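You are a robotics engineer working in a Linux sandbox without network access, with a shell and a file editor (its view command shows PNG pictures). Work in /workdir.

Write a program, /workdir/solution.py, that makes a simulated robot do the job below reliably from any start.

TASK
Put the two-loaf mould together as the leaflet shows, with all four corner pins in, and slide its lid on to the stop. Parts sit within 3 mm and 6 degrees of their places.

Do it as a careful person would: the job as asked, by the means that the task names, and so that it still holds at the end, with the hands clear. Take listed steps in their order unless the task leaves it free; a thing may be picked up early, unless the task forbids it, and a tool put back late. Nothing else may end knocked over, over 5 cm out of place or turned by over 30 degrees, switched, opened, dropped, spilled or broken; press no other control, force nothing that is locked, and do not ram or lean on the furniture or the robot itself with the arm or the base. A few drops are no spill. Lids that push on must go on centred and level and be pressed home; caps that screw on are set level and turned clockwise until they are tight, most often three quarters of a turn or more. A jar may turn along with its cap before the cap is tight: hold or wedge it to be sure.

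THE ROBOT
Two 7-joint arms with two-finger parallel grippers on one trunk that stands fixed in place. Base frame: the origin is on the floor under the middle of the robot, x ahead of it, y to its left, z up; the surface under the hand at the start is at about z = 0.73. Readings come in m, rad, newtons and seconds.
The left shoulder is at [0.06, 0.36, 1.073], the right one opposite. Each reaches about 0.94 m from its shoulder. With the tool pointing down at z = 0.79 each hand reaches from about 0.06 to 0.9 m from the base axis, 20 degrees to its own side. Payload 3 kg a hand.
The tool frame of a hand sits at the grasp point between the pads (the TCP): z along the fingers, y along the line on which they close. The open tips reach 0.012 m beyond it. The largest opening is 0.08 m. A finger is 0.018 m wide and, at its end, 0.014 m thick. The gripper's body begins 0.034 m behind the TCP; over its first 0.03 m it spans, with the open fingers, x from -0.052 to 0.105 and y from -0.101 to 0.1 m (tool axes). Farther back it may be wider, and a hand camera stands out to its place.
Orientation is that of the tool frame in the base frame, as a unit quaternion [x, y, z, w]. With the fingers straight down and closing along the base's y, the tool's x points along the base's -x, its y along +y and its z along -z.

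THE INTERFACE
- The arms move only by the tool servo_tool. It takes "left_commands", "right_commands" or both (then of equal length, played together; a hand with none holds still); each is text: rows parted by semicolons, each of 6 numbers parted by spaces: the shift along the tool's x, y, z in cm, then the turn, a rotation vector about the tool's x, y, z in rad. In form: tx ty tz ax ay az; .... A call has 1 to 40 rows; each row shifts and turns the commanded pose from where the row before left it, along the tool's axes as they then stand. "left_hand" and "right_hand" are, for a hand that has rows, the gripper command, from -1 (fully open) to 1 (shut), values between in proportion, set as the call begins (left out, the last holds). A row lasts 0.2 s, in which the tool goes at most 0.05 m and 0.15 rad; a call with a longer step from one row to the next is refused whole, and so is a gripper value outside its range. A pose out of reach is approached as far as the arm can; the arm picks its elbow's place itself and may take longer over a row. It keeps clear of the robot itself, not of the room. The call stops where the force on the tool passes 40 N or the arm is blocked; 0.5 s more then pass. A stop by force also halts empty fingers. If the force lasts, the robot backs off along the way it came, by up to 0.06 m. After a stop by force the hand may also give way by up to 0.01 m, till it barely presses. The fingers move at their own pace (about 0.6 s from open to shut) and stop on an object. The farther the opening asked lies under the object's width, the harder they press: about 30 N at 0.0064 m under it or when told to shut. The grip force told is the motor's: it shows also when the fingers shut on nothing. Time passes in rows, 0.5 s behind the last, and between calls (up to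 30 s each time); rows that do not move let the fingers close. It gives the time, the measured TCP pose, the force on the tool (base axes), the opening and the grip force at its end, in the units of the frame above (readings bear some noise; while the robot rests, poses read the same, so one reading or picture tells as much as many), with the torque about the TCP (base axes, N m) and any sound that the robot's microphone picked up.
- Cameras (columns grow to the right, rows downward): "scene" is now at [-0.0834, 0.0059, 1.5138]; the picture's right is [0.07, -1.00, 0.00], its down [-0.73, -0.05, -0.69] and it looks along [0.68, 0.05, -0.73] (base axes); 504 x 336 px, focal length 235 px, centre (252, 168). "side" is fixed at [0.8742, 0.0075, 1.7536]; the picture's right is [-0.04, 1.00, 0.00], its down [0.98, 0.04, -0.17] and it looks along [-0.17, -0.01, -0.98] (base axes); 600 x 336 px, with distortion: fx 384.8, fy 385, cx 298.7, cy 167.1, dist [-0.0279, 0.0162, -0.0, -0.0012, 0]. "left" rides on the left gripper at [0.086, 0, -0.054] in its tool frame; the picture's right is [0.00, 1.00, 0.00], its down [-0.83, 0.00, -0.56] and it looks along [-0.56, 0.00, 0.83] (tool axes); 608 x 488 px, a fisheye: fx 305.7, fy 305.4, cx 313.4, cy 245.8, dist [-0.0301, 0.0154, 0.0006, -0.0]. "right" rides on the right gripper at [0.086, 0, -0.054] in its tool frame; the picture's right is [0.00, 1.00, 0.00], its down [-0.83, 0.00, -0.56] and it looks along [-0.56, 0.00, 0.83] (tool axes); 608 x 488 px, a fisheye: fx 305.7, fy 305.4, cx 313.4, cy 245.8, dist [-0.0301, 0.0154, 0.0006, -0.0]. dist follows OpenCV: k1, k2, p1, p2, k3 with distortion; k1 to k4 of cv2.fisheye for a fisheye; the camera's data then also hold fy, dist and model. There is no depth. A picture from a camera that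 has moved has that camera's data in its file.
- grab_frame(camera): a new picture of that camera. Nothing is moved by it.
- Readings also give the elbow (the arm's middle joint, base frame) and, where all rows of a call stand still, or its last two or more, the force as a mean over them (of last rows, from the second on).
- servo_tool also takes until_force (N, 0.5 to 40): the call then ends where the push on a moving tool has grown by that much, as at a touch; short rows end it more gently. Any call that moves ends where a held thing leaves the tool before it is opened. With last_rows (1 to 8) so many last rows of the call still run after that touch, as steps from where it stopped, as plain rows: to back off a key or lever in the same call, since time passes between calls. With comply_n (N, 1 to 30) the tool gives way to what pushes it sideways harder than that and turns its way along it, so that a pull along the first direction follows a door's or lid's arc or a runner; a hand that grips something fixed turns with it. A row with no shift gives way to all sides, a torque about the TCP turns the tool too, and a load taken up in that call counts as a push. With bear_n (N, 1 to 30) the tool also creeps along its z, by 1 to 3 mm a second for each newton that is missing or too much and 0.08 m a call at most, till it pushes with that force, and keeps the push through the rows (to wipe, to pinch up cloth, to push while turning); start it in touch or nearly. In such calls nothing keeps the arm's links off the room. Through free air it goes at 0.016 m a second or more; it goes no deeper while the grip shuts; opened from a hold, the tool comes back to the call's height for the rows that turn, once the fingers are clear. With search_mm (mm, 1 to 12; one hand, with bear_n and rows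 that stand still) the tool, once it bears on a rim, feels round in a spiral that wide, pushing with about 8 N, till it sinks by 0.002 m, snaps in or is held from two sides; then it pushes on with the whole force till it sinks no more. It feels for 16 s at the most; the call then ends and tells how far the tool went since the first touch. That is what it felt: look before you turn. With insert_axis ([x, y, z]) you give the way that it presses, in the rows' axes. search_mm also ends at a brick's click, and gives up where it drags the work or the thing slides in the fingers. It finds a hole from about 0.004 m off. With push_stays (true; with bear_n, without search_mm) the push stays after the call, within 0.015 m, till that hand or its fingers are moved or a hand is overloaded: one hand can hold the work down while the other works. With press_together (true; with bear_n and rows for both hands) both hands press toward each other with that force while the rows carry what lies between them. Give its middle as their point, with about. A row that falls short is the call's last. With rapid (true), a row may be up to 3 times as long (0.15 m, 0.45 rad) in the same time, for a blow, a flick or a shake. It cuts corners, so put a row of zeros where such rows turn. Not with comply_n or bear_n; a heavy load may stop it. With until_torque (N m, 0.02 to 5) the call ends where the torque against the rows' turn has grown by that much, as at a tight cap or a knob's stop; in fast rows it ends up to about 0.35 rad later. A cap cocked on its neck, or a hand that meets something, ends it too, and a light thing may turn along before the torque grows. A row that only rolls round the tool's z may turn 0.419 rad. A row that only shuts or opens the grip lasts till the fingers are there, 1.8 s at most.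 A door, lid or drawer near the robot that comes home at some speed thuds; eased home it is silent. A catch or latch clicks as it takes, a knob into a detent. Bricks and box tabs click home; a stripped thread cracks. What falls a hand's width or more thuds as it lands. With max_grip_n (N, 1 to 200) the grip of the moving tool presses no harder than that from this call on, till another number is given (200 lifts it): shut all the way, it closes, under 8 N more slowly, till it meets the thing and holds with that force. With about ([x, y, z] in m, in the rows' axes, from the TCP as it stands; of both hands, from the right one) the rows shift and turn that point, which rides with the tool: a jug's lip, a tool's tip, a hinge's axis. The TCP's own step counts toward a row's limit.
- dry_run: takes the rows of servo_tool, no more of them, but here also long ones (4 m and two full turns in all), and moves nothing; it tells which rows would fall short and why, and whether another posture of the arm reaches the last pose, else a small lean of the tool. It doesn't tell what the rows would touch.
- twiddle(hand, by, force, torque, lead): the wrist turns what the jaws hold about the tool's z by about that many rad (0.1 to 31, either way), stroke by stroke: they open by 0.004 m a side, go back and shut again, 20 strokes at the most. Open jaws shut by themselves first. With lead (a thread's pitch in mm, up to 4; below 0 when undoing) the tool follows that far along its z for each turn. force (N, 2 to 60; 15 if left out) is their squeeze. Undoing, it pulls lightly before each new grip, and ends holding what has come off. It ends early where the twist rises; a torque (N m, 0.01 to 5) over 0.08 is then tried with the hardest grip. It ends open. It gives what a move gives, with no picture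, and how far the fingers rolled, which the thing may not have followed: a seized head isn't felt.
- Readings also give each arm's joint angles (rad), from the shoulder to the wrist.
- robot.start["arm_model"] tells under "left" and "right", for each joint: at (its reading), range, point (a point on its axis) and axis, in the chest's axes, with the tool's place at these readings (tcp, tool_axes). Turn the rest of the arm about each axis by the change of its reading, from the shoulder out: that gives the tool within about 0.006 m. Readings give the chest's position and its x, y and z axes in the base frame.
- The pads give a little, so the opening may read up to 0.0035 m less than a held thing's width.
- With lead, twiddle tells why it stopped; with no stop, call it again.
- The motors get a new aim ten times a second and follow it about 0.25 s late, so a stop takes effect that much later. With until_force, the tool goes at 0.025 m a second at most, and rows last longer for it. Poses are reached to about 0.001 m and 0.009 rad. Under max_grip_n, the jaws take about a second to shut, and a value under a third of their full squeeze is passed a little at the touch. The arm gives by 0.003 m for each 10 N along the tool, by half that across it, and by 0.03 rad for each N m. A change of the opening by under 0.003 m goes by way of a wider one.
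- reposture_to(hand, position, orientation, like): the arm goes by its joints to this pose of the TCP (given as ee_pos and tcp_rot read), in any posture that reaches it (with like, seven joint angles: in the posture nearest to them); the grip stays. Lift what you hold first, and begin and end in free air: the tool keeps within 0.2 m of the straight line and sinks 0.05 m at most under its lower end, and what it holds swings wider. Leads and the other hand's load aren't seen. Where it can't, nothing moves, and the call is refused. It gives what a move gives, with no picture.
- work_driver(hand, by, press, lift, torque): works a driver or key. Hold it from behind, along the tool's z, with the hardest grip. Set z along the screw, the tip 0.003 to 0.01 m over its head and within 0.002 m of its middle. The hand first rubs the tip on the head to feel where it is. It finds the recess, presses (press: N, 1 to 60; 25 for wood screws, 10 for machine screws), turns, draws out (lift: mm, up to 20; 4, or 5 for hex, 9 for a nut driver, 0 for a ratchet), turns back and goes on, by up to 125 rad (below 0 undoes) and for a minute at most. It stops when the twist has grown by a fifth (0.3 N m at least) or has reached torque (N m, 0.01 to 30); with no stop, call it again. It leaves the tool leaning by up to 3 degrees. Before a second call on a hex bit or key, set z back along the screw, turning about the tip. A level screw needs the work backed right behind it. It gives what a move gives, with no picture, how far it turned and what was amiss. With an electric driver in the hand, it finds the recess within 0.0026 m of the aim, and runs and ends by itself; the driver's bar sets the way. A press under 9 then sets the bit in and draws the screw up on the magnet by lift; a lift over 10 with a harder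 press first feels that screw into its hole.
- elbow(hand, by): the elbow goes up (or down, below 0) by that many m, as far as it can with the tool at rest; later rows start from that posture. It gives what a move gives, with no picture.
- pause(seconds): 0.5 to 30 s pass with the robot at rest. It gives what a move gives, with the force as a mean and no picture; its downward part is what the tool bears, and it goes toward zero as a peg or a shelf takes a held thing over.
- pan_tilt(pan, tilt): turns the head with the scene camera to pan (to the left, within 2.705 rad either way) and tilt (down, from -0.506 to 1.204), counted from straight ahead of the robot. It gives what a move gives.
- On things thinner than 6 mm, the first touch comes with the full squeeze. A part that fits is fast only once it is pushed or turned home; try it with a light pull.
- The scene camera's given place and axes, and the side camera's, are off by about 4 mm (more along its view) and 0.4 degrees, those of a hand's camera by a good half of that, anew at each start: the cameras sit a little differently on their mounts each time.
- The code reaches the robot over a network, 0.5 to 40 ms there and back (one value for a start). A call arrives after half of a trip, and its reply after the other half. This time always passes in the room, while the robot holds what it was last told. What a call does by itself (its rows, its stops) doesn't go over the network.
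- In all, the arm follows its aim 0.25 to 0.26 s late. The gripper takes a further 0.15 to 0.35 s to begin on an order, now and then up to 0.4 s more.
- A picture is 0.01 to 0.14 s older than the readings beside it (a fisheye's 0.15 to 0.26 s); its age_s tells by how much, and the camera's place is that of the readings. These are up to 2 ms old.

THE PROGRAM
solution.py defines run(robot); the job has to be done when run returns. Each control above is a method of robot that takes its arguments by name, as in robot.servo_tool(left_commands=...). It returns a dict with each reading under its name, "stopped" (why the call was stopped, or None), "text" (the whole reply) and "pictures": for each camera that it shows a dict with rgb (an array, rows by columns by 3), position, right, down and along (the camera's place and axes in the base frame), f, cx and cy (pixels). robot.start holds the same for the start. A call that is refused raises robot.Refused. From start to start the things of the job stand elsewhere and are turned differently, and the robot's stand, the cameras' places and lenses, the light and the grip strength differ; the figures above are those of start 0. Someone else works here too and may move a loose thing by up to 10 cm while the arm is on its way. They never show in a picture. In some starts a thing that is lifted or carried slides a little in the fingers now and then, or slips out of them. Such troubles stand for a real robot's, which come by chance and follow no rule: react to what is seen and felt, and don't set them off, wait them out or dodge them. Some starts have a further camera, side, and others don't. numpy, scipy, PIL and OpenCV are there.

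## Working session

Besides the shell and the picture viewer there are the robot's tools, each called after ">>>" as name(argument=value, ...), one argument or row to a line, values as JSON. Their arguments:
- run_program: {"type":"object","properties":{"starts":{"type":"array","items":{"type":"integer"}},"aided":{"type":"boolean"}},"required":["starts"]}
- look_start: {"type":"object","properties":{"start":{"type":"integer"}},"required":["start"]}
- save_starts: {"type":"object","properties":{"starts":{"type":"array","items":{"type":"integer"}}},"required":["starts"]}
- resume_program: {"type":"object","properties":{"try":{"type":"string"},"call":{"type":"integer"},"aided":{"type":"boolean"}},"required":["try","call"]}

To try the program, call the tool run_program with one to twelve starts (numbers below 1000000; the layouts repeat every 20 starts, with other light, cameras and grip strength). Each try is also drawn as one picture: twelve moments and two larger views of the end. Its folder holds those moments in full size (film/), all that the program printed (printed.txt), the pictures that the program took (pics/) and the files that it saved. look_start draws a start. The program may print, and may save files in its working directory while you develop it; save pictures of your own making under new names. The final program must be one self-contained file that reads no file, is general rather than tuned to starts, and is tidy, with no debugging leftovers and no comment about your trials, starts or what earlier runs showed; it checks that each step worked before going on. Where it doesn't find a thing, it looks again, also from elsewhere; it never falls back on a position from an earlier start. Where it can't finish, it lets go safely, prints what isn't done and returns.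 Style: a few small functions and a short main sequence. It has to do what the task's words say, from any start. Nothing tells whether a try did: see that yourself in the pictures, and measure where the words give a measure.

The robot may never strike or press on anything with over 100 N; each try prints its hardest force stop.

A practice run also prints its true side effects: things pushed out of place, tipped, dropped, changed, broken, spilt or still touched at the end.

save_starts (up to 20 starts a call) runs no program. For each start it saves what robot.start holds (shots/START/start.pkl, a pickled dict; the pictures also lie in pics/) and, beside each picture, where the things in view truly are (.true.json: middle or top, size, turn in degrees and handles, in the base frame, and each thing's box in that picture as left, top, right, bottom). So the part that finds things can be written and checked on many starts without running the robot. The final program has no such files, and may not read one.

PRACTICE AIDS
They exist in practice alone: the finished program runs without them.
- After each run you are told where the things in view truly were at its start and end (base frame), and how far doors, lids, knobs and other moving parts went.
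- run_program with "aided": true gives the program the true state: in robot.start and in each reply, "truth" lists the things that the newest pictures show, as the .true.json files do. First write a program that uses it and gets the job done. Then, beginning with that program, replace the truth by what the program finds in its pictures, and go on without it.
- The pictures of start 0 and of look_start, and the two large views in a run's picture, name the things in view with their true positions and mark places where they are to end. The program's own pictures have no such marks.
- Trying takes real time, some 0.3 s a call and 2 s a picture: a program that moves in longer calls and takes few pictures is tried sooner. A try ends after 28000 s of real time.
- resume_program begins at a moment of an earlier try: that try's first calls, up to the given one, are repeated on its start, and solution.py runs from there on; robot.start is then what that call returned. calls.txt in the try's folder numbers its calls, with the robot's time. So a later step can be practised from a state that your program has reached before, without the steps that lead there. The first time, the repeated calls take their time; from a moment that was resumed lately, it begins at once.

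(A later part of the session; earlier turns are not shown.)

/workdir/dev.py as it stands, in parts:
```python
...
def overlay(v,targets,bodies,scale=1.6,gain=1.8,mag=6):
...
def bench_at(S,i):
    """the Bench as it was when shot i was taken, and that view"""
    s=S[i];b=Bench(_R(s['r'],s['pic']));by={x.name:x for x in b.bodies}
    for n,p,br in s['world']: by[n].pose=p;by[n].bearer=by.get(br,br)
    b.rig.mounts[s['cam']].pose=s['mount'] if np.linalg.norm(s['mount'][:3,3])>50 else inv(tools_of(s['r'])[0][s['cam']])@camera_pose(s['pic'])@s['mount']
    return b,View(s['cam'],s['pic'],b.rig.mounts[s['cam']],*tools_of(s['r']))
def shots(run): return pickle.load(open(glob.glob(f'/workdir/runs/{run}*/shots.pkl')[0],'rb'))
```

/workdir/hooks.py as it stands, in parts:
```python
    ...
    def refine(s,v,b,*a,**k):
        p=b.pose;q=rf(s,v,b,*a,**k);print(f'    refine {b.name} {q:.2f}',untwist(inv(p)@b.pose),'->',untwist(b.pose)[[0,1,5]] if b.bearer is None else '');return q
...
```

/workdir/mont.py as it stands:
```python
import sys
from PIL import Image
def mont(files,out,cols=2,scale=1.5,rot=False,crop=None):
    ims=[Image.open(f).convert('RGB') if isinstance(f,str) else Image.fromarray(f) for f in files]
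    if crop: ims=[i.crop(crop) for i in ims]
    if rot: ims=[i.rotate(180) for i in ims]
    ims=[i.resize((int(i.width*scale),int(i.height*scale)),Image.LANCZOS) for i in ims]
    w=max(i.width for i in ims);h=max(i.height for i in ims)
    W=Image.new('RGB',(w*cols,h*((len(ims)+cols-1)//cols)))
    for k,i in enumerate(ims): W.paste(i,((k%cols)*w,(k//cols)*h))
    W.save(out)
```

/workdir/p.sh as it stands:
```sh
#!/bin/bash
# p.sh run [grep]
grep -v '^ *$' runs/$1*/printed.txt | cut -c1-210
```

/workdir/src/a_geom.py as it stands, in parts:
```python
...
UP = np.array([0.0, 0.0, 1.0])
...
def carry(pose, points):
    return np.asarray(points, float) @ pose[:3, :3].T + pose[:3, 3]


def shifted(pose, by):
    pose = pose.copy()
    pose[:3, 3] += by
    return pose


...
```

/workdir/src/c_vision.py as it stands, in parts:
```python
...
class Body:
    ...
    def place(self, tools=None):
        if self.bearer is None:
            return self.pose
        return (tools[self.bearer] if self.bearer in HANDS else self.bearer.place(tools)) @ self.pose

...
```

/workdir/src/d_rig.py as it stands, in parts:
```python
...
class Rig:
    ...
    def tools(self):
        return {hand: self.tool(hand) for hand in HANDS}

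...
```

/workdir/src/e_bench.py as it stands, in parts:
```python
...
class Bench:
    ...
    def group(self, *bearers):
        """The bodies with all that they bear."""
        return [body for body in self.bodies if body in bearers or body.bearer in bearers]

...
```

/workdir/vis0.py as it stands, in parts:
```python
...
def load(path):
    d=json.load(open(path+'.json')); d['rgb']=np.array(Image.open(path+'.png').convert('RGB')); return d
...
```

View /workdir/runs/012_start4/film.png

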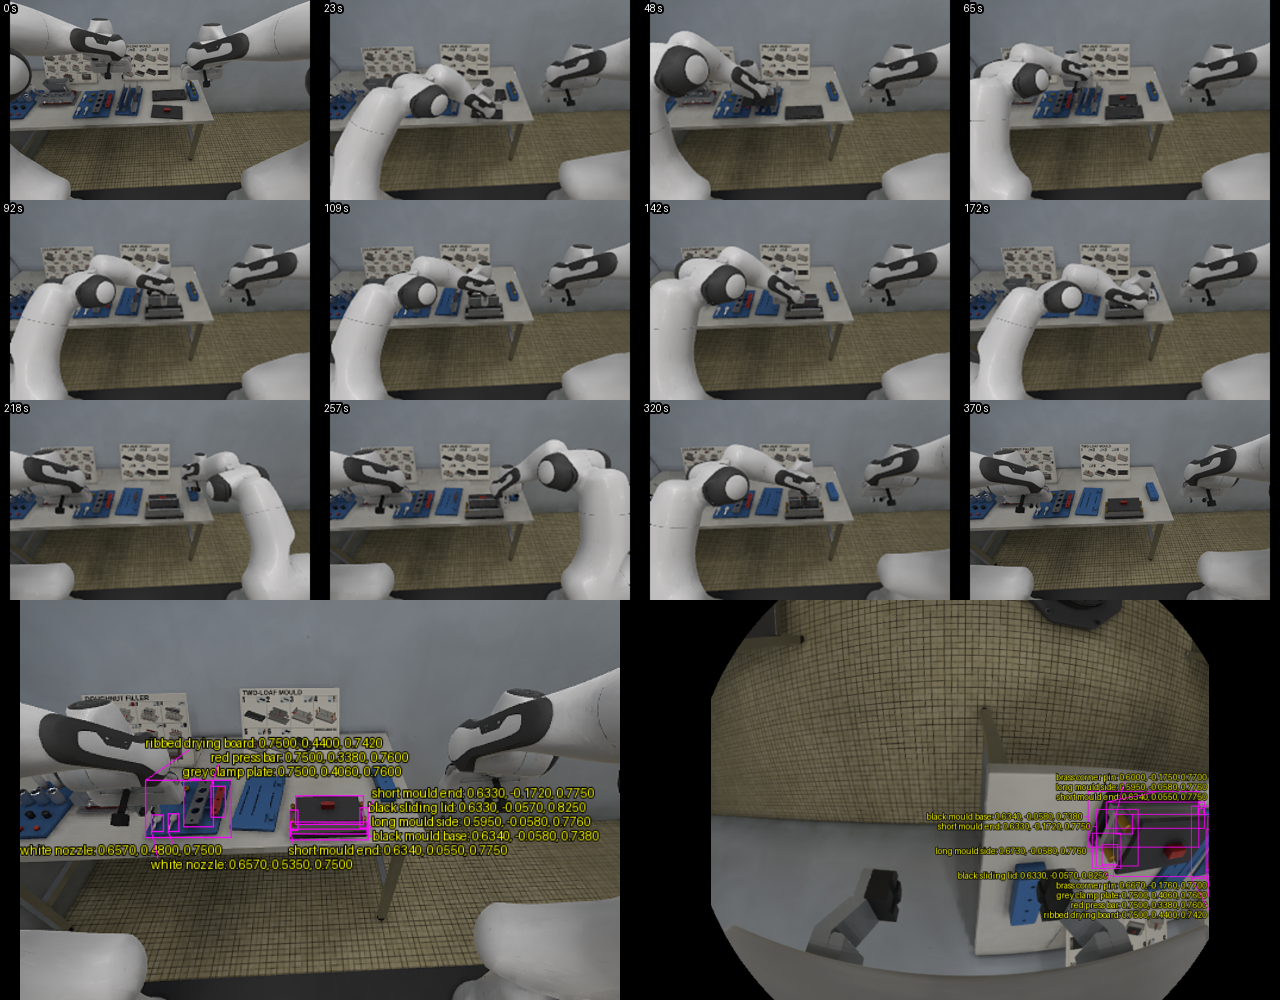

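```bash
cd /workdir; ./p.sh 012_start0 | sed -n '/== far side/,$p' | grep -v 'shot\|nozzle\|thumb\|File\|~~\|\^\^' | cut -c1-190; ./p.sh 012_start2 | sed -n '/== near side/,$p' | grep -v 'shot\|nozzle\|thumb\|File\|~~\|\^\^' | cut -c1-190
```

```text
== far side
  #44 t85/175 l [738.2 195.2 861.3 -186.7 0.1 -0.0] e[0.5 -1.0 0.7|-0.2 0.1 -0.0] F[-0.1 -0.5 0.7] T[0.01 0.03 0.00] w30.1 g0 
    refine rack 0.63 [-0.56  0.5   0.    0.    0.    0.13] -> [735.59 182.31  -6.33]
  #47 t90/184 l [737.9 196.8 800.0 -186.5 0.1 -0.0] e[0.7 0.1 -0.6|-0.2 0.1 -0.0] F[0.2 -0.2 0.6] T[-0.02 -0.03 -0.01] w30.1 g0 
  #48 t91/187 l [737.9 196.8 800.0 -186.5 0.1 -0.0] e[0.7 0.1 -0.6|-0.2 0.1 -0.0] F[0.3 0.0 0.5] T[-0.02 0.01 0.00] w9.1 g30 
  #49 t92/191 l [737.6 196.6 842.0 -186.5 0.1 -0.0] e[0.4 -0.1 -0.6|-0.2 0.1 -0.0] F[0.4 -0.1 -1.6] T[0.03 0.00 0.01] w9.1 g30 
  #50 t96/203 l [672.7 -64.6 821.2 -90.6 -0.1 0.1] e[-0.2 -1.1 -0.2|-0.7 -0.2 0.1] F[0.0 0.7 -2.8] T[-0.01 0.00 0.01] w9.1 g30 
      TRUE long mould side [671. -64. 789.] yaw 90.0 tilt 0
    refine base 0.66 [ 1.31 -0.8   0.    0.    0.   -0.11] -> [630.56 -65.47 -90.09]
    refine far side 0.50 [ 0.08 -0.05 -0.33  0.01  0.05 -0.03] -> 
  held 0.5007394262052648 [-0.13  0.06 -0.33 -0.01 -0.05 -0.03]
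  #53 t99/213 l [672.9 -64.2 814.7 -90.2 -0.1 -0.1] e[0.8 0.6 1.3|-0.1 -0.2 -0.1] F[-1.6 0.8 1.3] T[-0.12 0.05 0.06] w9.1 g30 
  #54 t100/221 l [673.1 -64.4 807.3 -90.0 0.2 0.0] e[1.0 0.4 9.9|0.1 0.0 0.0] F[-4.1 5.0 18.1] T[0.13 0.25 -0.02] w9.1 g30 
  #55 t101/224 l [673.5 -64.5 807.2 -89.8 0.3 -0.3] e[0.4 -0.1 10.8|0.2 0.2 -0.3] F[-6.6 7.7 19.6] T[-0.04 0.35 -0.16] w9.2 g30 
  #56 t102/227 l [673.5 -64.5 807.2 -89.8 0.3 -0.3] e[0.0 0.0 10.8|0.0 0.0 0.0] F[-7.1 7.4 19.0] T[-0.08 0.35 -0.19] w9.1 g30 
  seated False [ 0.55 -1.13  6.78  0.32 -0.21  0.25]
  #57 t103/232 l [673.0 -64.3 820.4 -89.5 0.6 -0.6] e[-0.5 0.2 -1.0|0.3 0.2 -0.2] F[0.7 0.5 -2.3] T[0.02 -0.04 0.00] w9.1 g30 
  #58 t104/235 l [671.7 -64.8 820.6 -89.6 0.6 0.0] e[-0.4 0.0 -0.8|0.5 0.5 0.0] F[0.3 -0.8 -2.1] T[0.01 0.01 0.02] w9.1 g30 
    refine base 0.65 [-0.02  0.23  0.    0.    0.   -0.08] -> [630.79 -65.45 -90.17]
    refine far side 0.51 [-0.11 -0.13 -1.06  0.   -0.01 -0.03] -> 
  held 0.5141908212560387 [ 0.11  0.13 -1.06 -0.    0.01 -0.03]
  #61 t106/243 l [673.1 -64.5 814.7 -90.2 -0.2 0.0] e[0.8 0.4 1.3|0.0 -0.3 0.0] F[-0.2 0.8 0.3] T[-0.01 0.01 0.20] w9.1 g30 
  #62 t108/252 l [673.7 -63.2 811.4 -90.3 -0.3 0.0] e[1.4 1.7 14.0|-0.2 -0.4 0.0] F[-0.8 2.6 1.7] T[-0.01 0.01 0.00] w9.1 g30 stopped in row 6 (left hand): touch
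  seated False [ 1.26 -1.4  11.01 -0.    0.44 -0.16]
  #63 t109/255 l [673.3 -64.6 820.7 -90.3 -0.2 -0.1] e[-0.4 -1.4 -0.7|0.0 0.1 -0.1] F[-0.2 0.7 -3.3] T[0.02 0.01 -0.02] w9.1 g30 
  #64 t110/257 l [671.4 -66.4 821.5 -90.3 0.2 -0.1] e[-0.9 -1.5 0.1|-0.2 0.1 -0.1] F[0.3 0.4 -2.3] T[0.01 0.02 0.00] w9.1 g30 
      TRUE long mould side [669. -67. 790.] yaw 90.0 tilt 1
    refine base 0.69 [ 0.08  1.05  0.    0.    0.   -0.03] -> [631.85 -65.53 -90.19]
    refine far side 0.64 [-1.17 -0.05 -2.09  0.   -0.27 -0.01] -> 
  held 0.6438482886216466 [ 1.43  0.05 -2.08 -0.    0.27 -0.01]
  #67 t112/265 l [673.5 -64.9 813.2 -90.3 0.2 -0.1] e[0.2 0.1 -0.2|-0.1 0.1 -0.1] F[0.0 0.0 -0.9] T[0.03 -0.02 0.00] w9.1 g30 
  #68 t114/273 l [674.4 -63.9 812.2 -90.3 0.1 -0.1] e[1.1 1.1 14.8|-0.1 -0.0 -0.1] F[-0.6 3.3 2.0] T[-0.06 0.05 0.03] w9.1 g30 stopped in row 6 (left hand): touch
  seated False [ 1.04 -0.97 11.8   0.08  0.03 -0.13]
  #69 t115/275 l [672.9 -65.5 820.1 -90.2 0.3 -0.2] e[-1.5 -1.6 -1.3|0.2 0.2 -0.1] F[0.5 0.3 -2.9] T[-0.01 0.02 -0.02] w9.1 g30 
EXC Traceback (most recent call last):
    try: _run(_Count(robot))
    install(bench, part)
    raise Trouble(f'the {part.name} did not go in')
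<run_path>.Trouble: the far side did not go in
== near side
  #32 t61/126 l [745.4 250.3 859.5 -13.1 0.1 -0.0] e[-0.4 -0.5 -1.1|-0.1 0.1 -0.0] F[1.3 -1.0 0.2] T[0.00 0.04 0.00] w30.1 g0 
      TRUE black sliding lid [760. -68. 747.] yaw -90.0 tilt 0
    refine rack 0.72 [ 0.07  0.09  0.    0.    0.   -0.02] -> [732.72 193.88 -13.  ]
  #35 t66/134 l [745.9 251.2 799.4 -13.0 0.1 -0.0] e[0.0 0.3 -1.2|0.0 0.1 -0.0] F[-0.1 0.1 0.0] T[0.01 -0.03 -0.01] w30.1 g0 
  #36 t67/136 l [745.9 251.2 799.4 -13.0 0.1 -0.0] e[0.0 0.3 -1.2|0.0 0.1 -0.0] F[0.3 0.5 0.4] T[-0.05 0.02 0.02] w8.9 g27 
  #37 t68/140 l [745.8 251.3 840.7 -13.0 0.2 -0.0] e[-0.1 0.4 -1.9|0.0 0.2 -0.0] F[0.7 0.0 -2.5] T[-0.01 0.00 0.01] w8.9 g27 
  #38 t72/150 l [591.7 -68.5 821.0 -89.7 -0.1 0.1] e[0.2 -0.0 0.2|0.3 -0.2 0.1] F[-0.2 -0.6 -2.2] T[0.00 -0.02 0.00] w8.9 g27 
      TRUE long mould side [594. -68. 797.] yaw -90.0 tilt 0
    refine base 0.74 [-0.18 -0.93  0.    0.    0.   -0.18] -> [632.11 -68.36 -90.2 ]
    refine near side 0.58 [-0.06  0.05  0.69 -0.01  0.21 -0.02] -> 
  held 0.5829493087557603 [ 0.14  0.06  0.69 -0.01  0.21 -0.02]
  #41 t74/158 l [589.6 -67.9 813.0 -90.2 0.0 0.0] e[-1.0 0.3 0.2|0.0 -0.1 0.0] F[-0.4 -0.9 -2.1] T[-0.03 0.01 0.02] w8.9 g27 
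  #42 t76/163 l [590.6 -67.8 799.3 -90.2 0.0 0.2] e[-0.0 0.4 2.5|0.0 -0.1 0.2] F[0.1 -1.1 2.2] T[0.14 0.04 0.03] w8.9 g27 
  seated True [-0.25  0.14 -0.51  0.16 -0.11  0.04]
  #43 t77/166 l [590.5 -67.5 799.4 -90.2 0.0 0.0] e[-0.1 0.7 2.6|0.0 -0.1 0.0] F[0.0 -0.8 -1.0] T[-0.02 -0.03 -0.01] w29.8 g0 
  #44 t79/168 l [590.7 -67.0 859.4 -90.2 0.0 0.0] e[0.2 0.5 0.0|0.0 0.0 0.0] F[0.2 0.5 -0.6] T[0.00 0.04 0.01] w29.8 g0 
      TRUE long mould side [593. -67. 776.] yaw -90.0 tilt 0
    refine base 0.61 [ 0.06 -0.31  0.    0.    0.   -0.12] -> [631.81 -68.42 -90.32]
    refine near side 0.60 [-0.53 -0.24  0.31 -0.23  0.26  0.01] -> 
  check 0.5961328976034858 [-0.53 -0.24  0.31 -0.23  0.26  0.01]
== far side
  #47 t84/177 l [736.1 208.6 861.6 -192.9 -0.1 -0.2] e[0.1 0.6 1.0|0.1 -0.1 -0.2] F[-0.6 -0.3 -0.5] T[0.05 0.00 -0.03] w29.8 g0 
    refine rack 0.80 [-0.04  0.65  0.    0.    0.    0.05] -> [732.82 194.53 -12.94]
  #50 t89/185 l [735.9 209.2 799.9 -192.7 -0.1 -0.1] e[-0.2 0.5 -0.7|0.2 -0.1 -0.1] F[-0.6 0.1 0.3] T[-0.01 -0.01 0.01] w29.8 g0 
  #51 t90/188 l [736.0 209.1 800.0 -192.9 -0.1 0.0] e[-0.1 0.4 -0.6|0.1 -0.1 0.0] F[-0.7 -0.4 0.6] T[-0.11 -0.15 -0.06] w8.6 g27 
  #52 t91/193 l [735.2 208.8 841.4 -192.9 -0.1 -0.1] e[-0.9 0.1 -1.2|0.1 -0.1 -0.1] F[-0.1 -0.9 -2.0] T[-0.02 -0.01 0.02] w8.6 g27 
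  #53 t95/205 l [672.7 -68.0 821.2 -90.0 -0.3 0.0] e[-0.6 0.8 -0.2|0.3 -0.2 0.0] F[-0.7 0.3 0.6] T[-0.01 -0.03 -0.01] w8.6 g27 
      TRUE long mould side [670. -67. 788.] yaw 90.0 tilt 0
    refine base 0.62 [-0.13 -0.45  0.    0.    0.   -0.11] -> [631.35 -68.28 -90.43]
    refine far side 0.38 [-0.63  0.22 -1.82 -0.01  0.31  0.02] -> 
  held 0.37588028169014087 [ 0.33 -0.22 -1.82  0.01 -0.31  0.02]
  #56 t97/214 l [673.4 -69.0 815.5 -90.3 -0.4 -0.1] e[0.5 -0.2 2.1|0.1 -0.3 -0.1] F[1.5 1.6 0.2] T[-0.12 -0.09 0.09] w8.6 g27 
  #57 t99/222 l [674.3 -68.2 811.3 -90.5 -0.4 0.1] e[1.4 0.6 13.9|-0.1 -0.3 0.1] F[0.2 0.1 -0.2] T[0.10 -0.04 -0.02] w8.6 g26 stopped in row 6 (left hand): the force on the tool passed its l
  seated False [ 0.3  -1.52 10.9  -0.08  0.29 -0.06]
  #58 t100/226 l [674.7 -68.2 820.6 -90.3 -0.4 0.1] e[0.4 0.0 -0.8|0.2 -0.0 -0.0] F[0.5 0.9 -0.5] T[-0.02 0.03 0.00] w8.6 g27 
  #59 t101/227 l [673.5 -69.2 820.3 -90.4 0.2 0.1] e[0.6 -0.4 -1.1|0.0 0.4 0.1] F[0.0 0.9 -0.4] T[-0.01 0.02 -0.02] w8.6 g27 
      TRUE long mould side [671. -70. 789.] yaw 90.0 tilt 2
    refine base 0.65 [ 1.16  0.9   0.    0.    0.   -0.29] -> [632.24 -69.46 -90.72]
    refine far side 0.39 [-0.39  0.05 -1.41 -0.   -0.3   0.  ] -> 
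  held 0.3857843137254902 [ 0.68 -0.05 -1.41  0.    0.3   0.  ]
  #62 t103/236 l [674.0 -70.2 813.9 -90.8 -0.3 0.2] e[0.3 -0.1 0.5|-0.1 -0.2 0.2] F[0.9 0.3 0.0] T[0.01 -0.05 0.04] w8.6 g27 
  #63 t105/244 l [674.6 -70.3 806.7 -90.6 -0.2 0.0] e[0.9 -0.2 9.3|0.1 -0.0 0.0] F[-2.1 2.4 14.0] T[0.13 0.16 0.03] w8.6 g26 
  #64 t106/248 l [674.9 -70.3 806.7 -90.6 -0.1 -0.2] e[0.3 0.0 10.3|0.0 0.1 -0.2] F[-5.0 4.4 16.1] T[0.13 0.25 0.05] w8.6 g26 
  #65 t106/251 l [675.0 -70.3 806.7 -90.6 -0.2 -0.3] e[0.1 0.0 10.3|0.0 -0.1 -0.1] F[-5.4 2.8 16.0] T[0.05 0.23 0.01] w8.6 g27 
  seated False [-0.18 -0.96  6.29  0.32  0.05  0.07]
  #66 t108/257 l [675.7 -70.0 822.1 -90.6 -0.1 -0.2] e[0.7 0.3 0.7|-0.0 0.1 0.1] F[-0.6 -0.1 -0.4] T[0.02 -0.01 -0.01] w8.6 g27 
  #67 t109/259 l [673.9 -69.9 821.7 -90.6 -0.1 -0.2] e[0.2 0.2 0.3|0.1 0.0 -0.2] F[-0.6 0.0 -0.1] T[0.01 0.00 -0.01] w8.6 g27 
      TRUE long mould side [671. -69. 791.] yaw 89.0 tilt 0
    refine base 0.66 [-0.01  0.07  0.    0.    0.    0.08] -> [632.31 -69.45 -90.64]
    refine far side 0.36 [-0.28  0.18 -1.39 -0.    0.22  0.02] -> 
  held 0.36325385694249646 [ 0.07 -0.18 -1.39  0.   -0.22  0.02]
  #70 t111/268 l [673.8 -69.7 813.9 -90.6 -0.2 0.3] e[-0.0 0.4 0.5|-0.0 -0.0 0.3] F[1.1 -0.2 -0.2] T[-0.02 -0.05 0.01] w8.6 g28 
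  #71 t113/274 l [674.6 -70.5 806.6 -90.6 -0.1 -0.1] e[0.8 -0.4 9.2|-0.0 0.0 -0.1] F[-5.4 4.3 13.9] T[0.13 0.27 -0.01] w8.6 g26 
  #72 t114/278 l [674.7 -70.5 806.6 -90.6 -0.1 -0.2] e[0.1 0.0 10.2|0.0 -0.0 -0.2] F[-6.1 5.1 16.6] T[0.11 0.31 0.01] w8.6 g27 
  #73 t115/281 l [675.0 -70.5 806.6 -90.6 -0.1 -0.4] e[0.3 0.0 10.2|0.0 -0.0 -0.2] F[-6.1 4.8 14.3] T[0.09 0.30 0.06] w8.6 g27 
  seated False [-0.38 -0.82  6.18  0.4  -0.03 -0.01]
  #74 t116/286 l [674.7 -70.3 820.6 -90.6 -0.1 -0.2] e[-0.3 0.2 -0.8|-0.0 0.0 0.2] F[-0.7 0.9 0.7] T[-0.03 0.01 0.00] w8.6 g27 
EXC Traceback (most recent call last):
    try: _run(_Count(robot))
    install(bench, part)
    raise Trouble(f'the {part.name} did not go in')
<run_path>.Trouble: the far side did not go in
```

```bash
cd /workdir; for s in 1 3; do ./p.sh 012_start$s | sed -n '/== pin 1/,$p' | grep -v 'shot\|nozzle\|thumb\|File\|~~\|\^\^' | cut -c1-170; done; ./p.sh 012_start5 | sed -n '/== lid/,$p' | grep -v 'shot\|nozzle\|thumb\|File\|~~\|\^\^' | cut -c1-190
```

```text
== pin 1
  #92 t165/384 r [677.9 -287.5 853.8 -16.7 -0.0 -0.2] e[-1.2 -1.7 -1.2|0.0 -0.0 -0.2] F[0.4 0.3 0.2] T[-0.01 0.03 -0.03] w31.9 g0 
    refine pin holder 0.86 [ 0.19  0.38  0.    0.    0.   -0.13] -> [ 744.   -304.92  -16.83]
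  #95 t170/392 r [679.6 -286.0 793.8 -16.7 -0.1 -0.2] e[0.2 -0.6 -1.2|0.2 -0.1 -0.2] F[0.4 -0.5 -0.2] T[0.01 -0.03 0.03] w31.9 g0 
  #96 t171/394 r [679.7 -286.0 794.0 -16.7 -0.3 -0.2] e[0.3 -0.6 -1.0|0.2 -0.3 -0.2] F[-0.9 0.0 0.6] T[0.02 -0.02 0.01] w15.5 g35 
  #97 t172/398 r [679.6 -286.6 836.8 -16.7 -0.2 -0.3] e[0.2 -1.2 -0.2|0.2 -0.2 -0.3] F[1.2 -0.6 -1.4] T[0.04 -0.06 -0.04] w15.5 g35 
  #98 t176/407 r [666.7 62.5 841.6 89.8 -0.1 -0.2] e[0.7 -0.4 -0.4|-0.5 -0.1 -0.2] F[-0.2 0.0 0.5] T[0.01 -0.02 0.04] w15.5 g35 
      TRUE brass corner pin [667.  61. 818.] yaw 0.0 tilt 0
    refine base 0.53 [-1.32 -0.22  0.    0.    0.    0.39] -> [632.46 -53.2  -89.28]
    refine pin 1 0.70 [ 0.41  0.09 -0.1   0.01 -0.04  0.  ] -> 
  held 0.7019027484143763 [ 0.4   0.09 -0.1   0.01 -0.04  0.  ]
  #101 t179/414 r [666.5 64.0 834.7 90.6 -0.1 0.2] e[1.4 -0.0 0.6|-0.1 -0.1 0.2] F[0.4 0.4 -0.7] T[-0.02 -0.03 0.01] w15.5 g35 
  #102 t182/423 r [666.1 64.2 793.0 90.6 -0.0 0.2] e[1.0 0.2 2.9|-0.1 -0.0 0.2] F[-1.7 -1.4 5.7] T[-0.06 0.04 -0.01] w15.5 g35 
  seated True [ 0.18 -0.98 -0.1   0.17 -0.04 -0.08]
  #103 t184/433 r [666.1 64.2 793.0 90.6 -0.0 0.3] e[1.0 0.2 2.9|-0.1 -0.0 0.3] F[-0.1 -0.1 -1.3] T[0.04 -0.02 -0.04] w32.0 g0 
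  #104 t186/435 r [666.9 64.1 853.4 90.6 -0.1 0.2] e[0.8 -0.1 0.4|-0.0 -0.1 -0.1] F[1.0 -0.5 0.8] T[0.06 -0.02 0.00] w32.0 g0 
      TRUE brass corner pin [666.  63. 770.] yaw 1.0 tilt 1
    refine base 0.48 [-0.09 -0.1   0.    0.    0.   -0.12] -> [632.36 -53.11 -89.39]
    refine base 0.49 [-0.09  0.37  0.    0.    0.   -0.12] -> [632.36 -53.11 -89.4 ]
    refine base 0.35 [0.33 0.3  0.   0.   0.   0.73] -> [626.28 -50.56 -93.54]
    refine base 0.25 [ 1.21 -1.15  0.    0.    0.   -1.69] -> [636.98 -51.53 -85.97]
    refine base 0.28 [-0.4   0.33  0.    0.    0.    0.24] -> [617.39 -49.86 -99.03]
EXC Traceback (most recent call last):
    try: _run(_Count(robot))
    install(bench, pin)
    view = locate(bench, hand, base)
    raise Trouble(f'the {thing.name} was not found')
<run_path>.Trouble: the base was not found
== pin 1
  #92 t165/361 r [659.7 -301.4 855.0 4.0 0.1 -0.3] e[0.3 0.5 0.0|0.0 0.1 -0.3] F[0.1 0.3 -0.4] T[-0.03 0.00 -0.01] w32.1 g0 
    refine pin holder 0.85 [0.   0.53 0.   0.   0.   0.07] -> [ 726.7  -296.68    4.08]
  #95 t171/370 r [659.7 -302.6 794.0 4.5 0.1 0.2] e[0.3 -1.1 -1.0|0.4 0.1 0.2] F[-0.5 -0.4 -0.5] T[0.00 0.01 -0.04] w32.1 g0 
  #96 t172/372 r [659.7 -302.5 794.1 4.5 0.1 0.2] e[0.3 -1.0 -0.9|0.4 0.1 0.2] F[-1.3 -0.3 0.4] T[0.00 0.02 -0.03] w15.1 g36 
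  #97 t173/376 r [659.5 -303.0 835.6 4.5 0.1 0.2] e[0.1 -1.5 -1.4|0.4 0.1 0.2] F[-0.4 -0.6 -0.9] T[-0.02 0.01 0.01] w15.1 g36 
  #98 t176/384 r [663.3 82.8 841.6 90.2 -0.1 -0.2] e[-0.2 0.8 -0.5|-0.1 -0.1 -0.2] F[-0.2 -0.2 0.4] T[-0.01 0.00 0.00] w15.1 g35 
      TRUE brass corner pin [663.  82. 818.] yaw 0.0 tilt 0
    refine base 0.40 [-1.03  0.89  0.    0.    0.    0.14] -> [630.97 -34.32 -89.56]
    refine base 0.40 [-1.02  1.98  0.    0.    0.    0.13] -> [630.97 -34.32 -89.56]
    refine base 0.23 [ 0.76 -0.17  0.    0.    0.   -0.72] -> [634.9  -33.12 -85.42]
    refine base 0.26 [0.01 0.8  0.   0.   0.   0.67] -> [620.79 -32.46 -96.53]
    refine base 0.18 [-0.64 -1.88  0.    0.    0.   -1.72] -> [639.02 -32.14 -78.91]
EXC Traceback (most recent call last):
    try: _run(_Count(robot))
    install(bench, pin)
    hold_over(bench, part)
    view = locate(bench, hand, bench.base)
    raise Trouble(f'the {thing.name} was not found')
<run_path>.Trouble: the base was not found
== lid
  #176 t320/738 r [760.6 -69.6 820.1 180.0 -0.1 0.2] e[-1.4 -1.9 2.6|-0.0 -0.1 0.2] F[-0.1 -0.4 -1.1] T[0.00 -0.01 0.01] w62.2 g0 
    refine lid 0.74 [-0.9  -0.74  0.    0.    0.    0.05] -> [761.26 -66.8  -89.95]
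  #179 t324/744 r [761.7 -64.0 755.8 180.0 -0.1 0.2] e[0.4 2.8 -1.7|-0.0 -0.1 0.2] F[-0.1 0.2 -1.4] T[0.02 0.03 0.02] w62.2 g0 
  #180 t326/746 r [762.0 -63.7 756.3 180.0 0.1 -0.1] e[0.7 3.1 -1.2|-0.0 0.1 -0.1] F[-1.2 1.1 3.4] T[-0.41 -0.10 -0.15] w43.8 g41 
  #181 t327/749 r [761.0 -63.7 796.2 180.0 -0.1 -0.1] e[-0.3 3.1 -3.3|-0.0 -0.1 -0.1] F[-0.2 0.3 -3.5] T[0.00 0.04 0.04] w43.8 g41 
  #182 t330/754 r [635.0 -274.0 843.7 180.0 0.0 -0.1] e[-0.1 3.2 -2.6|-0.3 -0.1 -0.1] F[-0.2 -0.4 -3.1] T[0.02 0.03 0.01] w43.8 g41 
      TRUE black sliding lid [ 635. -274.  834.] yaw -90.0 tilt 0
    refine base 0.73 [-1.96 -0.52  0.    0.    0.   -0.09] -> [632.75 -66.26 -89.78]
    refine lid 0.90 [ 0.13  0.13  0.62  0.04 -0.03  0.03] -> 
  held 0.9024374842131851 [-0.12  0.12  0.62  0.03  0.04  0.03]
  #185 t333/763 r [635.0 -274.0 840.5 180.6 0.7 -0.8] e[0.8 1.1 2.8|0.4 0.6 -0.8] F[-0.4 1.5 2.4] T[0.58 -0.24 0.08] w43.8 g41 
  #186 t335/772 r [633.3 -276.0 839.3 180.6 0.7 -0.6] e[-0.9 -0.9 8.6|0.4 0.6 -0.5] F[1.2 -0.9 -2.4] T[0.21 -0.05 -0.01] w43.8 g40 stopped in row 6 (right hand): touch
  touch [209.69  -0.69   5.62   0.62   0.54   0.38]
  #187 t335/776 r [635.0 -275.3 839.7 180.2 0.5 -0.5] e[0.8 -0.2 3.0|0.0 0.4 -0.4] F[-1.4 -2.5 5.5] T[0.82 -0.34 0.12] w43.8 g41 
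  #188 t336/780 r [634.2 -267.4 839.9 180.8 0.3 -0.3] e[0.1 -1.3 3.2|0.6 0.3 -0.3] F[-4.0 -5.1 6.7] T[0.80 -0.34 0.47] w43.8 g42 
  #189 t338/787 r [633.4 -254.6 839.5 181.5 0.0 -0.5] e[-0.7 -3.5 2.8|1.3 -0.1 -0.4] F[-3.1 -0.3 -2.0] T[0.09 0.00 0.24] w43.8 g41 stopped in row 4 (right hand): touch
  seated [188.34  -0.72   5.82  -0.07   0.43   1.3 ]
  #190 t339/790 r [634.5 -254.5 839.6 181.1 0.1 -0.5] e[1.1 0.1 0.1|-0.3 0.1 0.0] F[-0.2 -0.3 -0.4] T[0.04 -0.03 0.00] w62.1 g0 
  #191 t341/792 r [634.6 -253.3 900.6 181.1 0.1 -0.5] e[0.1 1.2 1.0|0.0 0.0 0.0] F[0.1 -0.1 0.0] T[-0.04 -0.03 -0.01] w62.1 g0 
      TRUE black sliding lid [ 630. -258.  807.] yaw -88.0 tilt 16
    refine base 0.10 [0.82 0.01 0.   0.   0.   0.14] -> [632.77 -67.08 -89.65]
    refine base 0.09 [-0.15 -0.93  0.    0.    0.    1.38] -> [ 643.1  -104.99  -95.91]
    refine base 0.09 [ 0.33 -0.5   0.    0.    0.   -0.04] -> [637.49 -78.57 -92.32]
    refine base 0.20 [-0.54 -0.64  0.    0.    0.    0.36] -> [ 634.46 -176.62  -99.42]
    refine base 0.01 [-1.65 -1.67  0.    0.    0.    1.58] -> [ 645.81  -88.24 -103.21]
EXC Traceback (most recent call last):
    try: _run(_Count(robot))
    slide_lid(bench)
    view = locate(bench, hand, base)
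    raise Trouble(f'the {thing.name} was not found')
<run_path>.Trouble: the base was not found
```

```bash
cd /workdir; cat >> dev.py <<'E'
KIND={'side':'long mould side','end':'short mould end','pin':'brass corner pin','divider':'copper divider','lid':'black sliding lid','base':'black mould base','rack':'slotted holder','holder':'pin holder'}
MID={'side':(0,5.15,30),'end':(0,-13,29.5),'pin':(0,0,-4),'divider':(0,0,34),'lid':(0,0,9),'base':(0,0,-8),'rack':(0,0,15),'holder':(0,0,22)}
def kind(b): return [w for w in b.name.split() if w in KIND][-1] if not b.name.startswith('pin ') or 'holder' in b.name else 'pin'
def true_of(s,b,tools):
    t=s['truth']
    if not t: return None
    t=t['things'] if isinstance(t,dict) else t
    k=kind(b);c=carry(b.place(tools),MID[k])
    L=[x for x in t if x['name']==KIND[k]]
    if not L: return None
    x=min(L,key=lambda x:np.linalg.norm(np.array(x['centre'])*1000-c))
    return np.array(x['centre'])*1000-c,x
E
cat > slips.py <<'E'
from dev import *
for d in sorted(glob.glob(f'runs/{sys.argv[1]}*')):
    run=d[5:];S=shots(run+'/..'+'/'+run) if 0 else pickle.load(open(d+'/shots.pkl','rb'));out=[];seen=set()
    for i,s in enumerate(S):
        b,v=bench_at(S,i)
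        for p in b.parts:
            if p.bearer==s['cam'] and p.name not in seen:
                seen.add(p.name);r=true_of(s,p,v.tools)
                if r: out.append(f"{p.name}@{i}: {r[0]@v.tools[s['cam']][:3,:3]} t{r[1]['tilt']}")
    print(run,*out,sep='\n   ')
E
python3 slips.py 012
```

```text
012_start0
   near side@6: [-0.34 -0.48  0.  ] t0
   far side@9: [-0.58  0.91 -7.5 ] t0
012_start1
   near side@6: [ 0.13 -0.45 -0.  ] t0
   far side@9: [-0.24  0.28 -0.29] t0
   left end@12: [ 0.17 -0.5   0.57] t0
   right end@15: [-0.25 -0.58  0.3 ] t0
   pin 1@18: [-0.8  -0.43  0.1 ] t0
012_start2
   near side@7: [-0.43 -0.48  0.6 ] t0
   far side@10: [-0.31 -0.12 -7.21] t0
012_start3
   near side@6: [ 0.99 -0.21 -0.19] t0
   far side@9: [ 0.04 -0.15 -0.3 ] t0
   left end@12: [-0.53  0.19  0.4 ] t0
   right end@15: [-0.74 -0.2   0.39] t0
   pin 1@18: [-0.43  0.04  0.4 ] t0
012_start4
   near side@6: [ 0.2   0.11 -0.19] t0
   far side@9: [ 0.38 -0.25  0.6 ] t0
   left end@14: [ 0.66 -0.12  0.45] t0
   right end@17: [ 0.23 -0.26  0.26] t0
   pin 1@20: [-0.27  0.3  -0.6 ] t0
   pin 2@23: [0.77 0.2  0.4 ] t0
   pin 3@26: [1.55 0.25 0.4 ] t0
   pin 4@29: [ 0.65  0.47 -0.51] t0
   divider@32: [-0.04 -0.39  0.1 ] t0
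   lid@35: [-0.29  0.47 -0.1 ] t0
012_start5
   near side@6: [ 0.5   0.15 -0.  ] t0
   far side@9: [ 0.3  -0.2   0.01] t0
   left end@12: [-0.69  0.07  0.55] t0
   right end@15: [0.38 0.2  0.34] t0
   pin 1@19: [ 1.07 -0.53 -0.3 ] t0
   pin 2@22: [-0.6  -0.15  0.4 ] t1
   pin 3@25: [ 0.26 -0.44  0.5 ] t0
   pin 4@28: [ 1.94  0.36 -0.5 ] t0
   divider@31: [-0.3   0.23 -0.4 ] t0
   lid@34: [-0.56 -0.06 -0.4 ] t0
```

```bash
cd /workdir; cat > t.py <<'E'
from dev import *
ims=[]
for run,i,dz in (('012_start0',9,-7.4),('012_start1',9,0),('012_start3',18,0),('012_start1',19,0)):
    S=shots(run);b,v=bench_at(S,i)
    held=[x for x in b.bodies if x.bearer==S[i]['cam']]
    for x in held: x.pose=shifted(x.pose,dz*UP)
    print(b.refine(v,b.base))
    ims.append(overlay(v,held+b.group(b.base),b.bodies,1.3,2.0))
mont(ims,'v/a.png',2,1)
E
python3 t.py; grep -h "TRUE long" runs/008*/printed.txt runs/009*/printed.txt
```

```text
0.6580578512396694
0.6086330266703838
0.3985605038236617
0.47923875432525953
```

View /workdir/v/a.png

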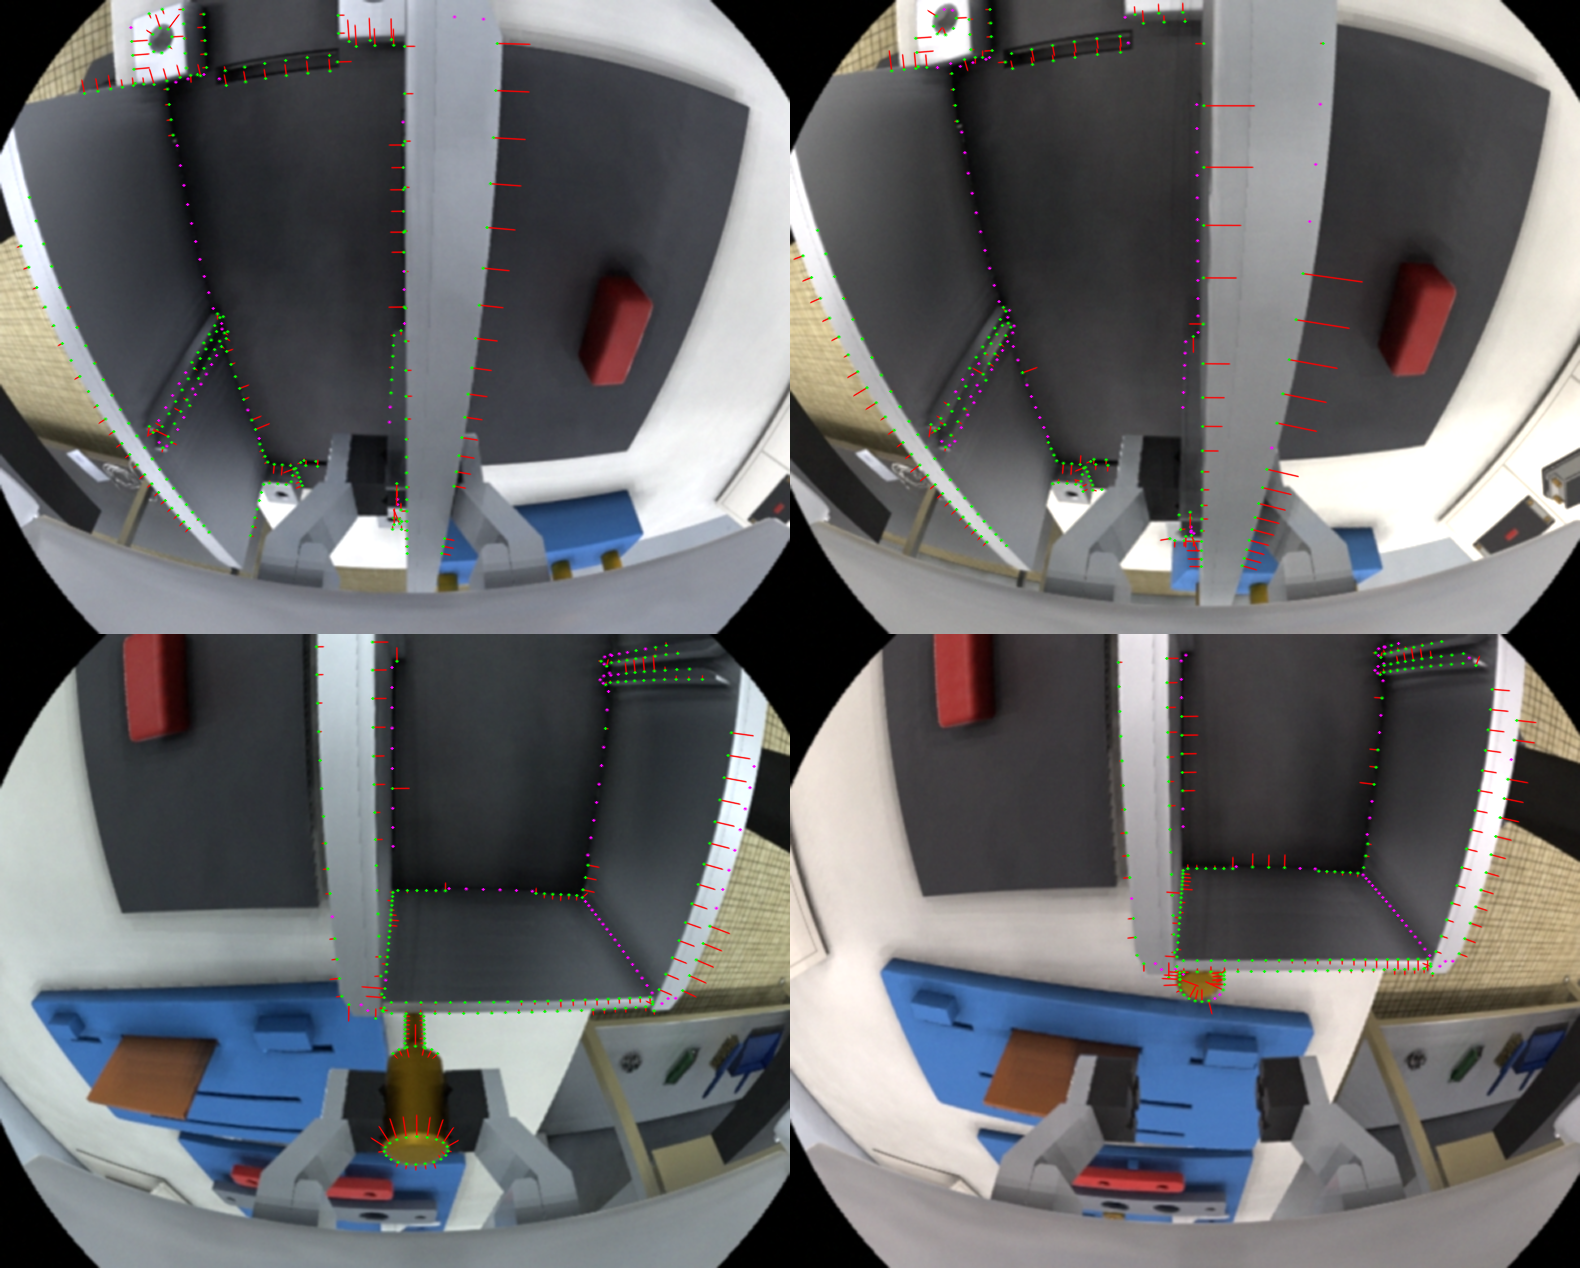

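```bash
cd /workdir
cat shapefit.py; python3 - <<'E'
import json,glob
for f in sorted(glob.glob('/workdir/shots/0/pics/*.true.json'))[:4]:
    for t in json.load(open(f))['things']:
        if any(k in t['name'] for k in('mould','lid','divider','pin','holder')): print(t['name'],t.get('size'))
E
```

```text
from dev import *
def faces(V,B,bodies,reach=2):
    """offset of every face of the shape shared by the bodies B"""
    keys={};rows=[];rhs=[];W=[]
    for v in V:
        for b in B:
            e=v.edges(b,bodies)
            if not len(e):continue
            P=b.place(v.tools);u=v.project(carry(P,e[:,0]));q,n,w=v.match(P,e,reach)
            for k in range(len(e)):
                if w[k]<0.2: continue
                r={}
                ns=[e[k,2],e[k,3]] if not e[k,4].any() else [-e[k,4]]
                for m in ns:
                    ax=np.argmax(abs(m))
                    if abs(m[ax])<0.99: key=('round',round(float(e[k,0,2])) if abs(e[k,1,2])<.5 else round(float(np.hypot(*e[k,0,:2])),1));f=0.5 if abs(e[k,1,2])>.5 else 1
                    else:
                        c=e[k,0,ax];s=np.sign(m[ax]);f=1
                        if ax==0 and c<0 and b.shape is not LID: c,s=-c,-s
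                        key=('xyz'[ax],round(float(c),1),int(s),'rim' if e[k,4].any() else '')
                    g=((v.project(carry(P,e[k,0]+0.1*m))-u[k])*n[k]).sum()/0.1*f
                    j=keys.setdefault(key,len(keys));r[j]=r.get(j,0)+g
                rows.append(r);rhs.append(((q[k]-u[k])*n[k]).sum());W.append(w[k])
    A=np.zeros((len(rows),len(keys)))
    for i,r in enumerate(rows):
        for j,g in r.items():A[i,j]=g
    y=np.array(rhs);W=np.array(W);x=np.zeros(len(keys))
    for s in (2,1,.7,.5,.5,.5):
        w=W/(1+((A@x-y)/s)**2)**2;H=(A.T*w)@A+np.eye(len(x))*.3;x=np.linalg.solve(H,(A.T*w)@y)
    sd=np.sqrt(np.diag(np.linalg.inv(H)))*.5
    for k in sorted(keys,key=str): print('  ',k,f'{x[keys[k]]:+.2f} +-{sd[keys[k]]:.2f} n={(A[:,keys[k]]!=0).sum()}')
if __name__=='__main__':
    S,M,V=load_views('007_start0')
    P,MM=pickle.load(open('s7fit.pkl','rb'));P.pop('blk')
    sh=dict(base=BASE,lid=LID,rack=RACK,e1=END,e2=END,d=DIVIDER,s1=SIDE,s2=SIDE,block=BLOCK)
    B={n:Body(n,sh.get(n,PIN),P[n]) for n in P}
    for h in HANDS: M[h].pose=MM[h]
    L=list(B.values());Vs=V[:11]+V[15:26]
    for names in (['base'],['lid'],['s1','s2'],['e1','e2'],['d'],['rack'],['block'],['p0','p1','p2','p3']):
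        print(names);faces(Vs,[B[n] for n in names],L,3)
black mould base [0.262, 0.112, 0.016]
black sliding lid [0.215, 0.115, 0.034]
long mould side [0.256, 0.028, 0.08]
short mould end [0.083, 0.03, 0.08]
long mould side [0.256, 0.028, 0.08]
short mould end [0.083, 0.03, 0.08]
copper divider [0.082, 0.004, 0.068]
brass corner pin [0.016, 0.016, 0.068]
brass corner pin [0.016, 0.016, 0.068]
brass corner pin [0.016, 0.016, 0.068]
brass corner pin [0.016, 0.016, 0.068]
pin holder [0.18, 0.06, 0.045]
slotted holder [0.29, 0.155, 0.03]
black mould base [0.262, 0.112, 0.016]
black sliding lid [0.215, 0.115, 0.034]
long mould side [0.256, 0.028, 0.08]
short mould end [0.083, 0.03, 0.08]
long mould side [0.256, 0.028, 0.08]
short mould end [0.083, 0.03, 0.08]
copper divider [0.082, 0.004, 0.068]
brass corner pin [0.016, 0.016, 0.068]
brass corner pin [0.016, 0.016, 0.068]
brass corner pin [0.016, 0.016, 0.068]
brass corner pin [0.016, 0.016, 0.068]
pin holder [0.18, 0.06, 0.045]
slotted holder [0.29, 0.155, 0.03]
black mould base [0.262, 0.112, 0.016]
black sliding lid [0.215, 0.115, 0.034]
long mould side [0.256, 0.028, 0.08]
short mould end [0.083, 0.03, 0.08]
long mould side [0.256, 0.028, 0.08]
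short mould end [0.083, 0.03, 0.08]
copper divider [0.082, 0.004, 0.068]
brass corner pin [0.016, 0.016, 0.068]
brass corner pin [0.016, 0.016, 0.068]
brass corner pin [0.016, 0.016, 0.068]
brass corner pin [0.016, 0.016, 0.068]
pin holder [0.18, 0.06, 0.045]
slotted holder [0.29, 0.155, 0.03]
black mould base [0.262, 0.112, 0.016]
black sliding lid [0.215, 0.115, 0.034]
long mould side [0.256, 0.028, 0.08]
short mould end [0.083, 0.03, 0.08]
long mould side [0.256, 0.028, 0.08]
short mould end [0.083, 0.03, 0.08]
copper divider [0.082, 0.004, 0.068]
brass corner pin [0.016, 0.016, 0.068]
brass corner pin [0.016, 0.016, 0.068]
brass corner pin [0.016, 0.016, 0.068]
brass corner pin [0.016, 0.016, 0.068]
pin holder [0.18, 0.06, 0.045]
slotted holder [0.29, 0.155, 0.03]
```

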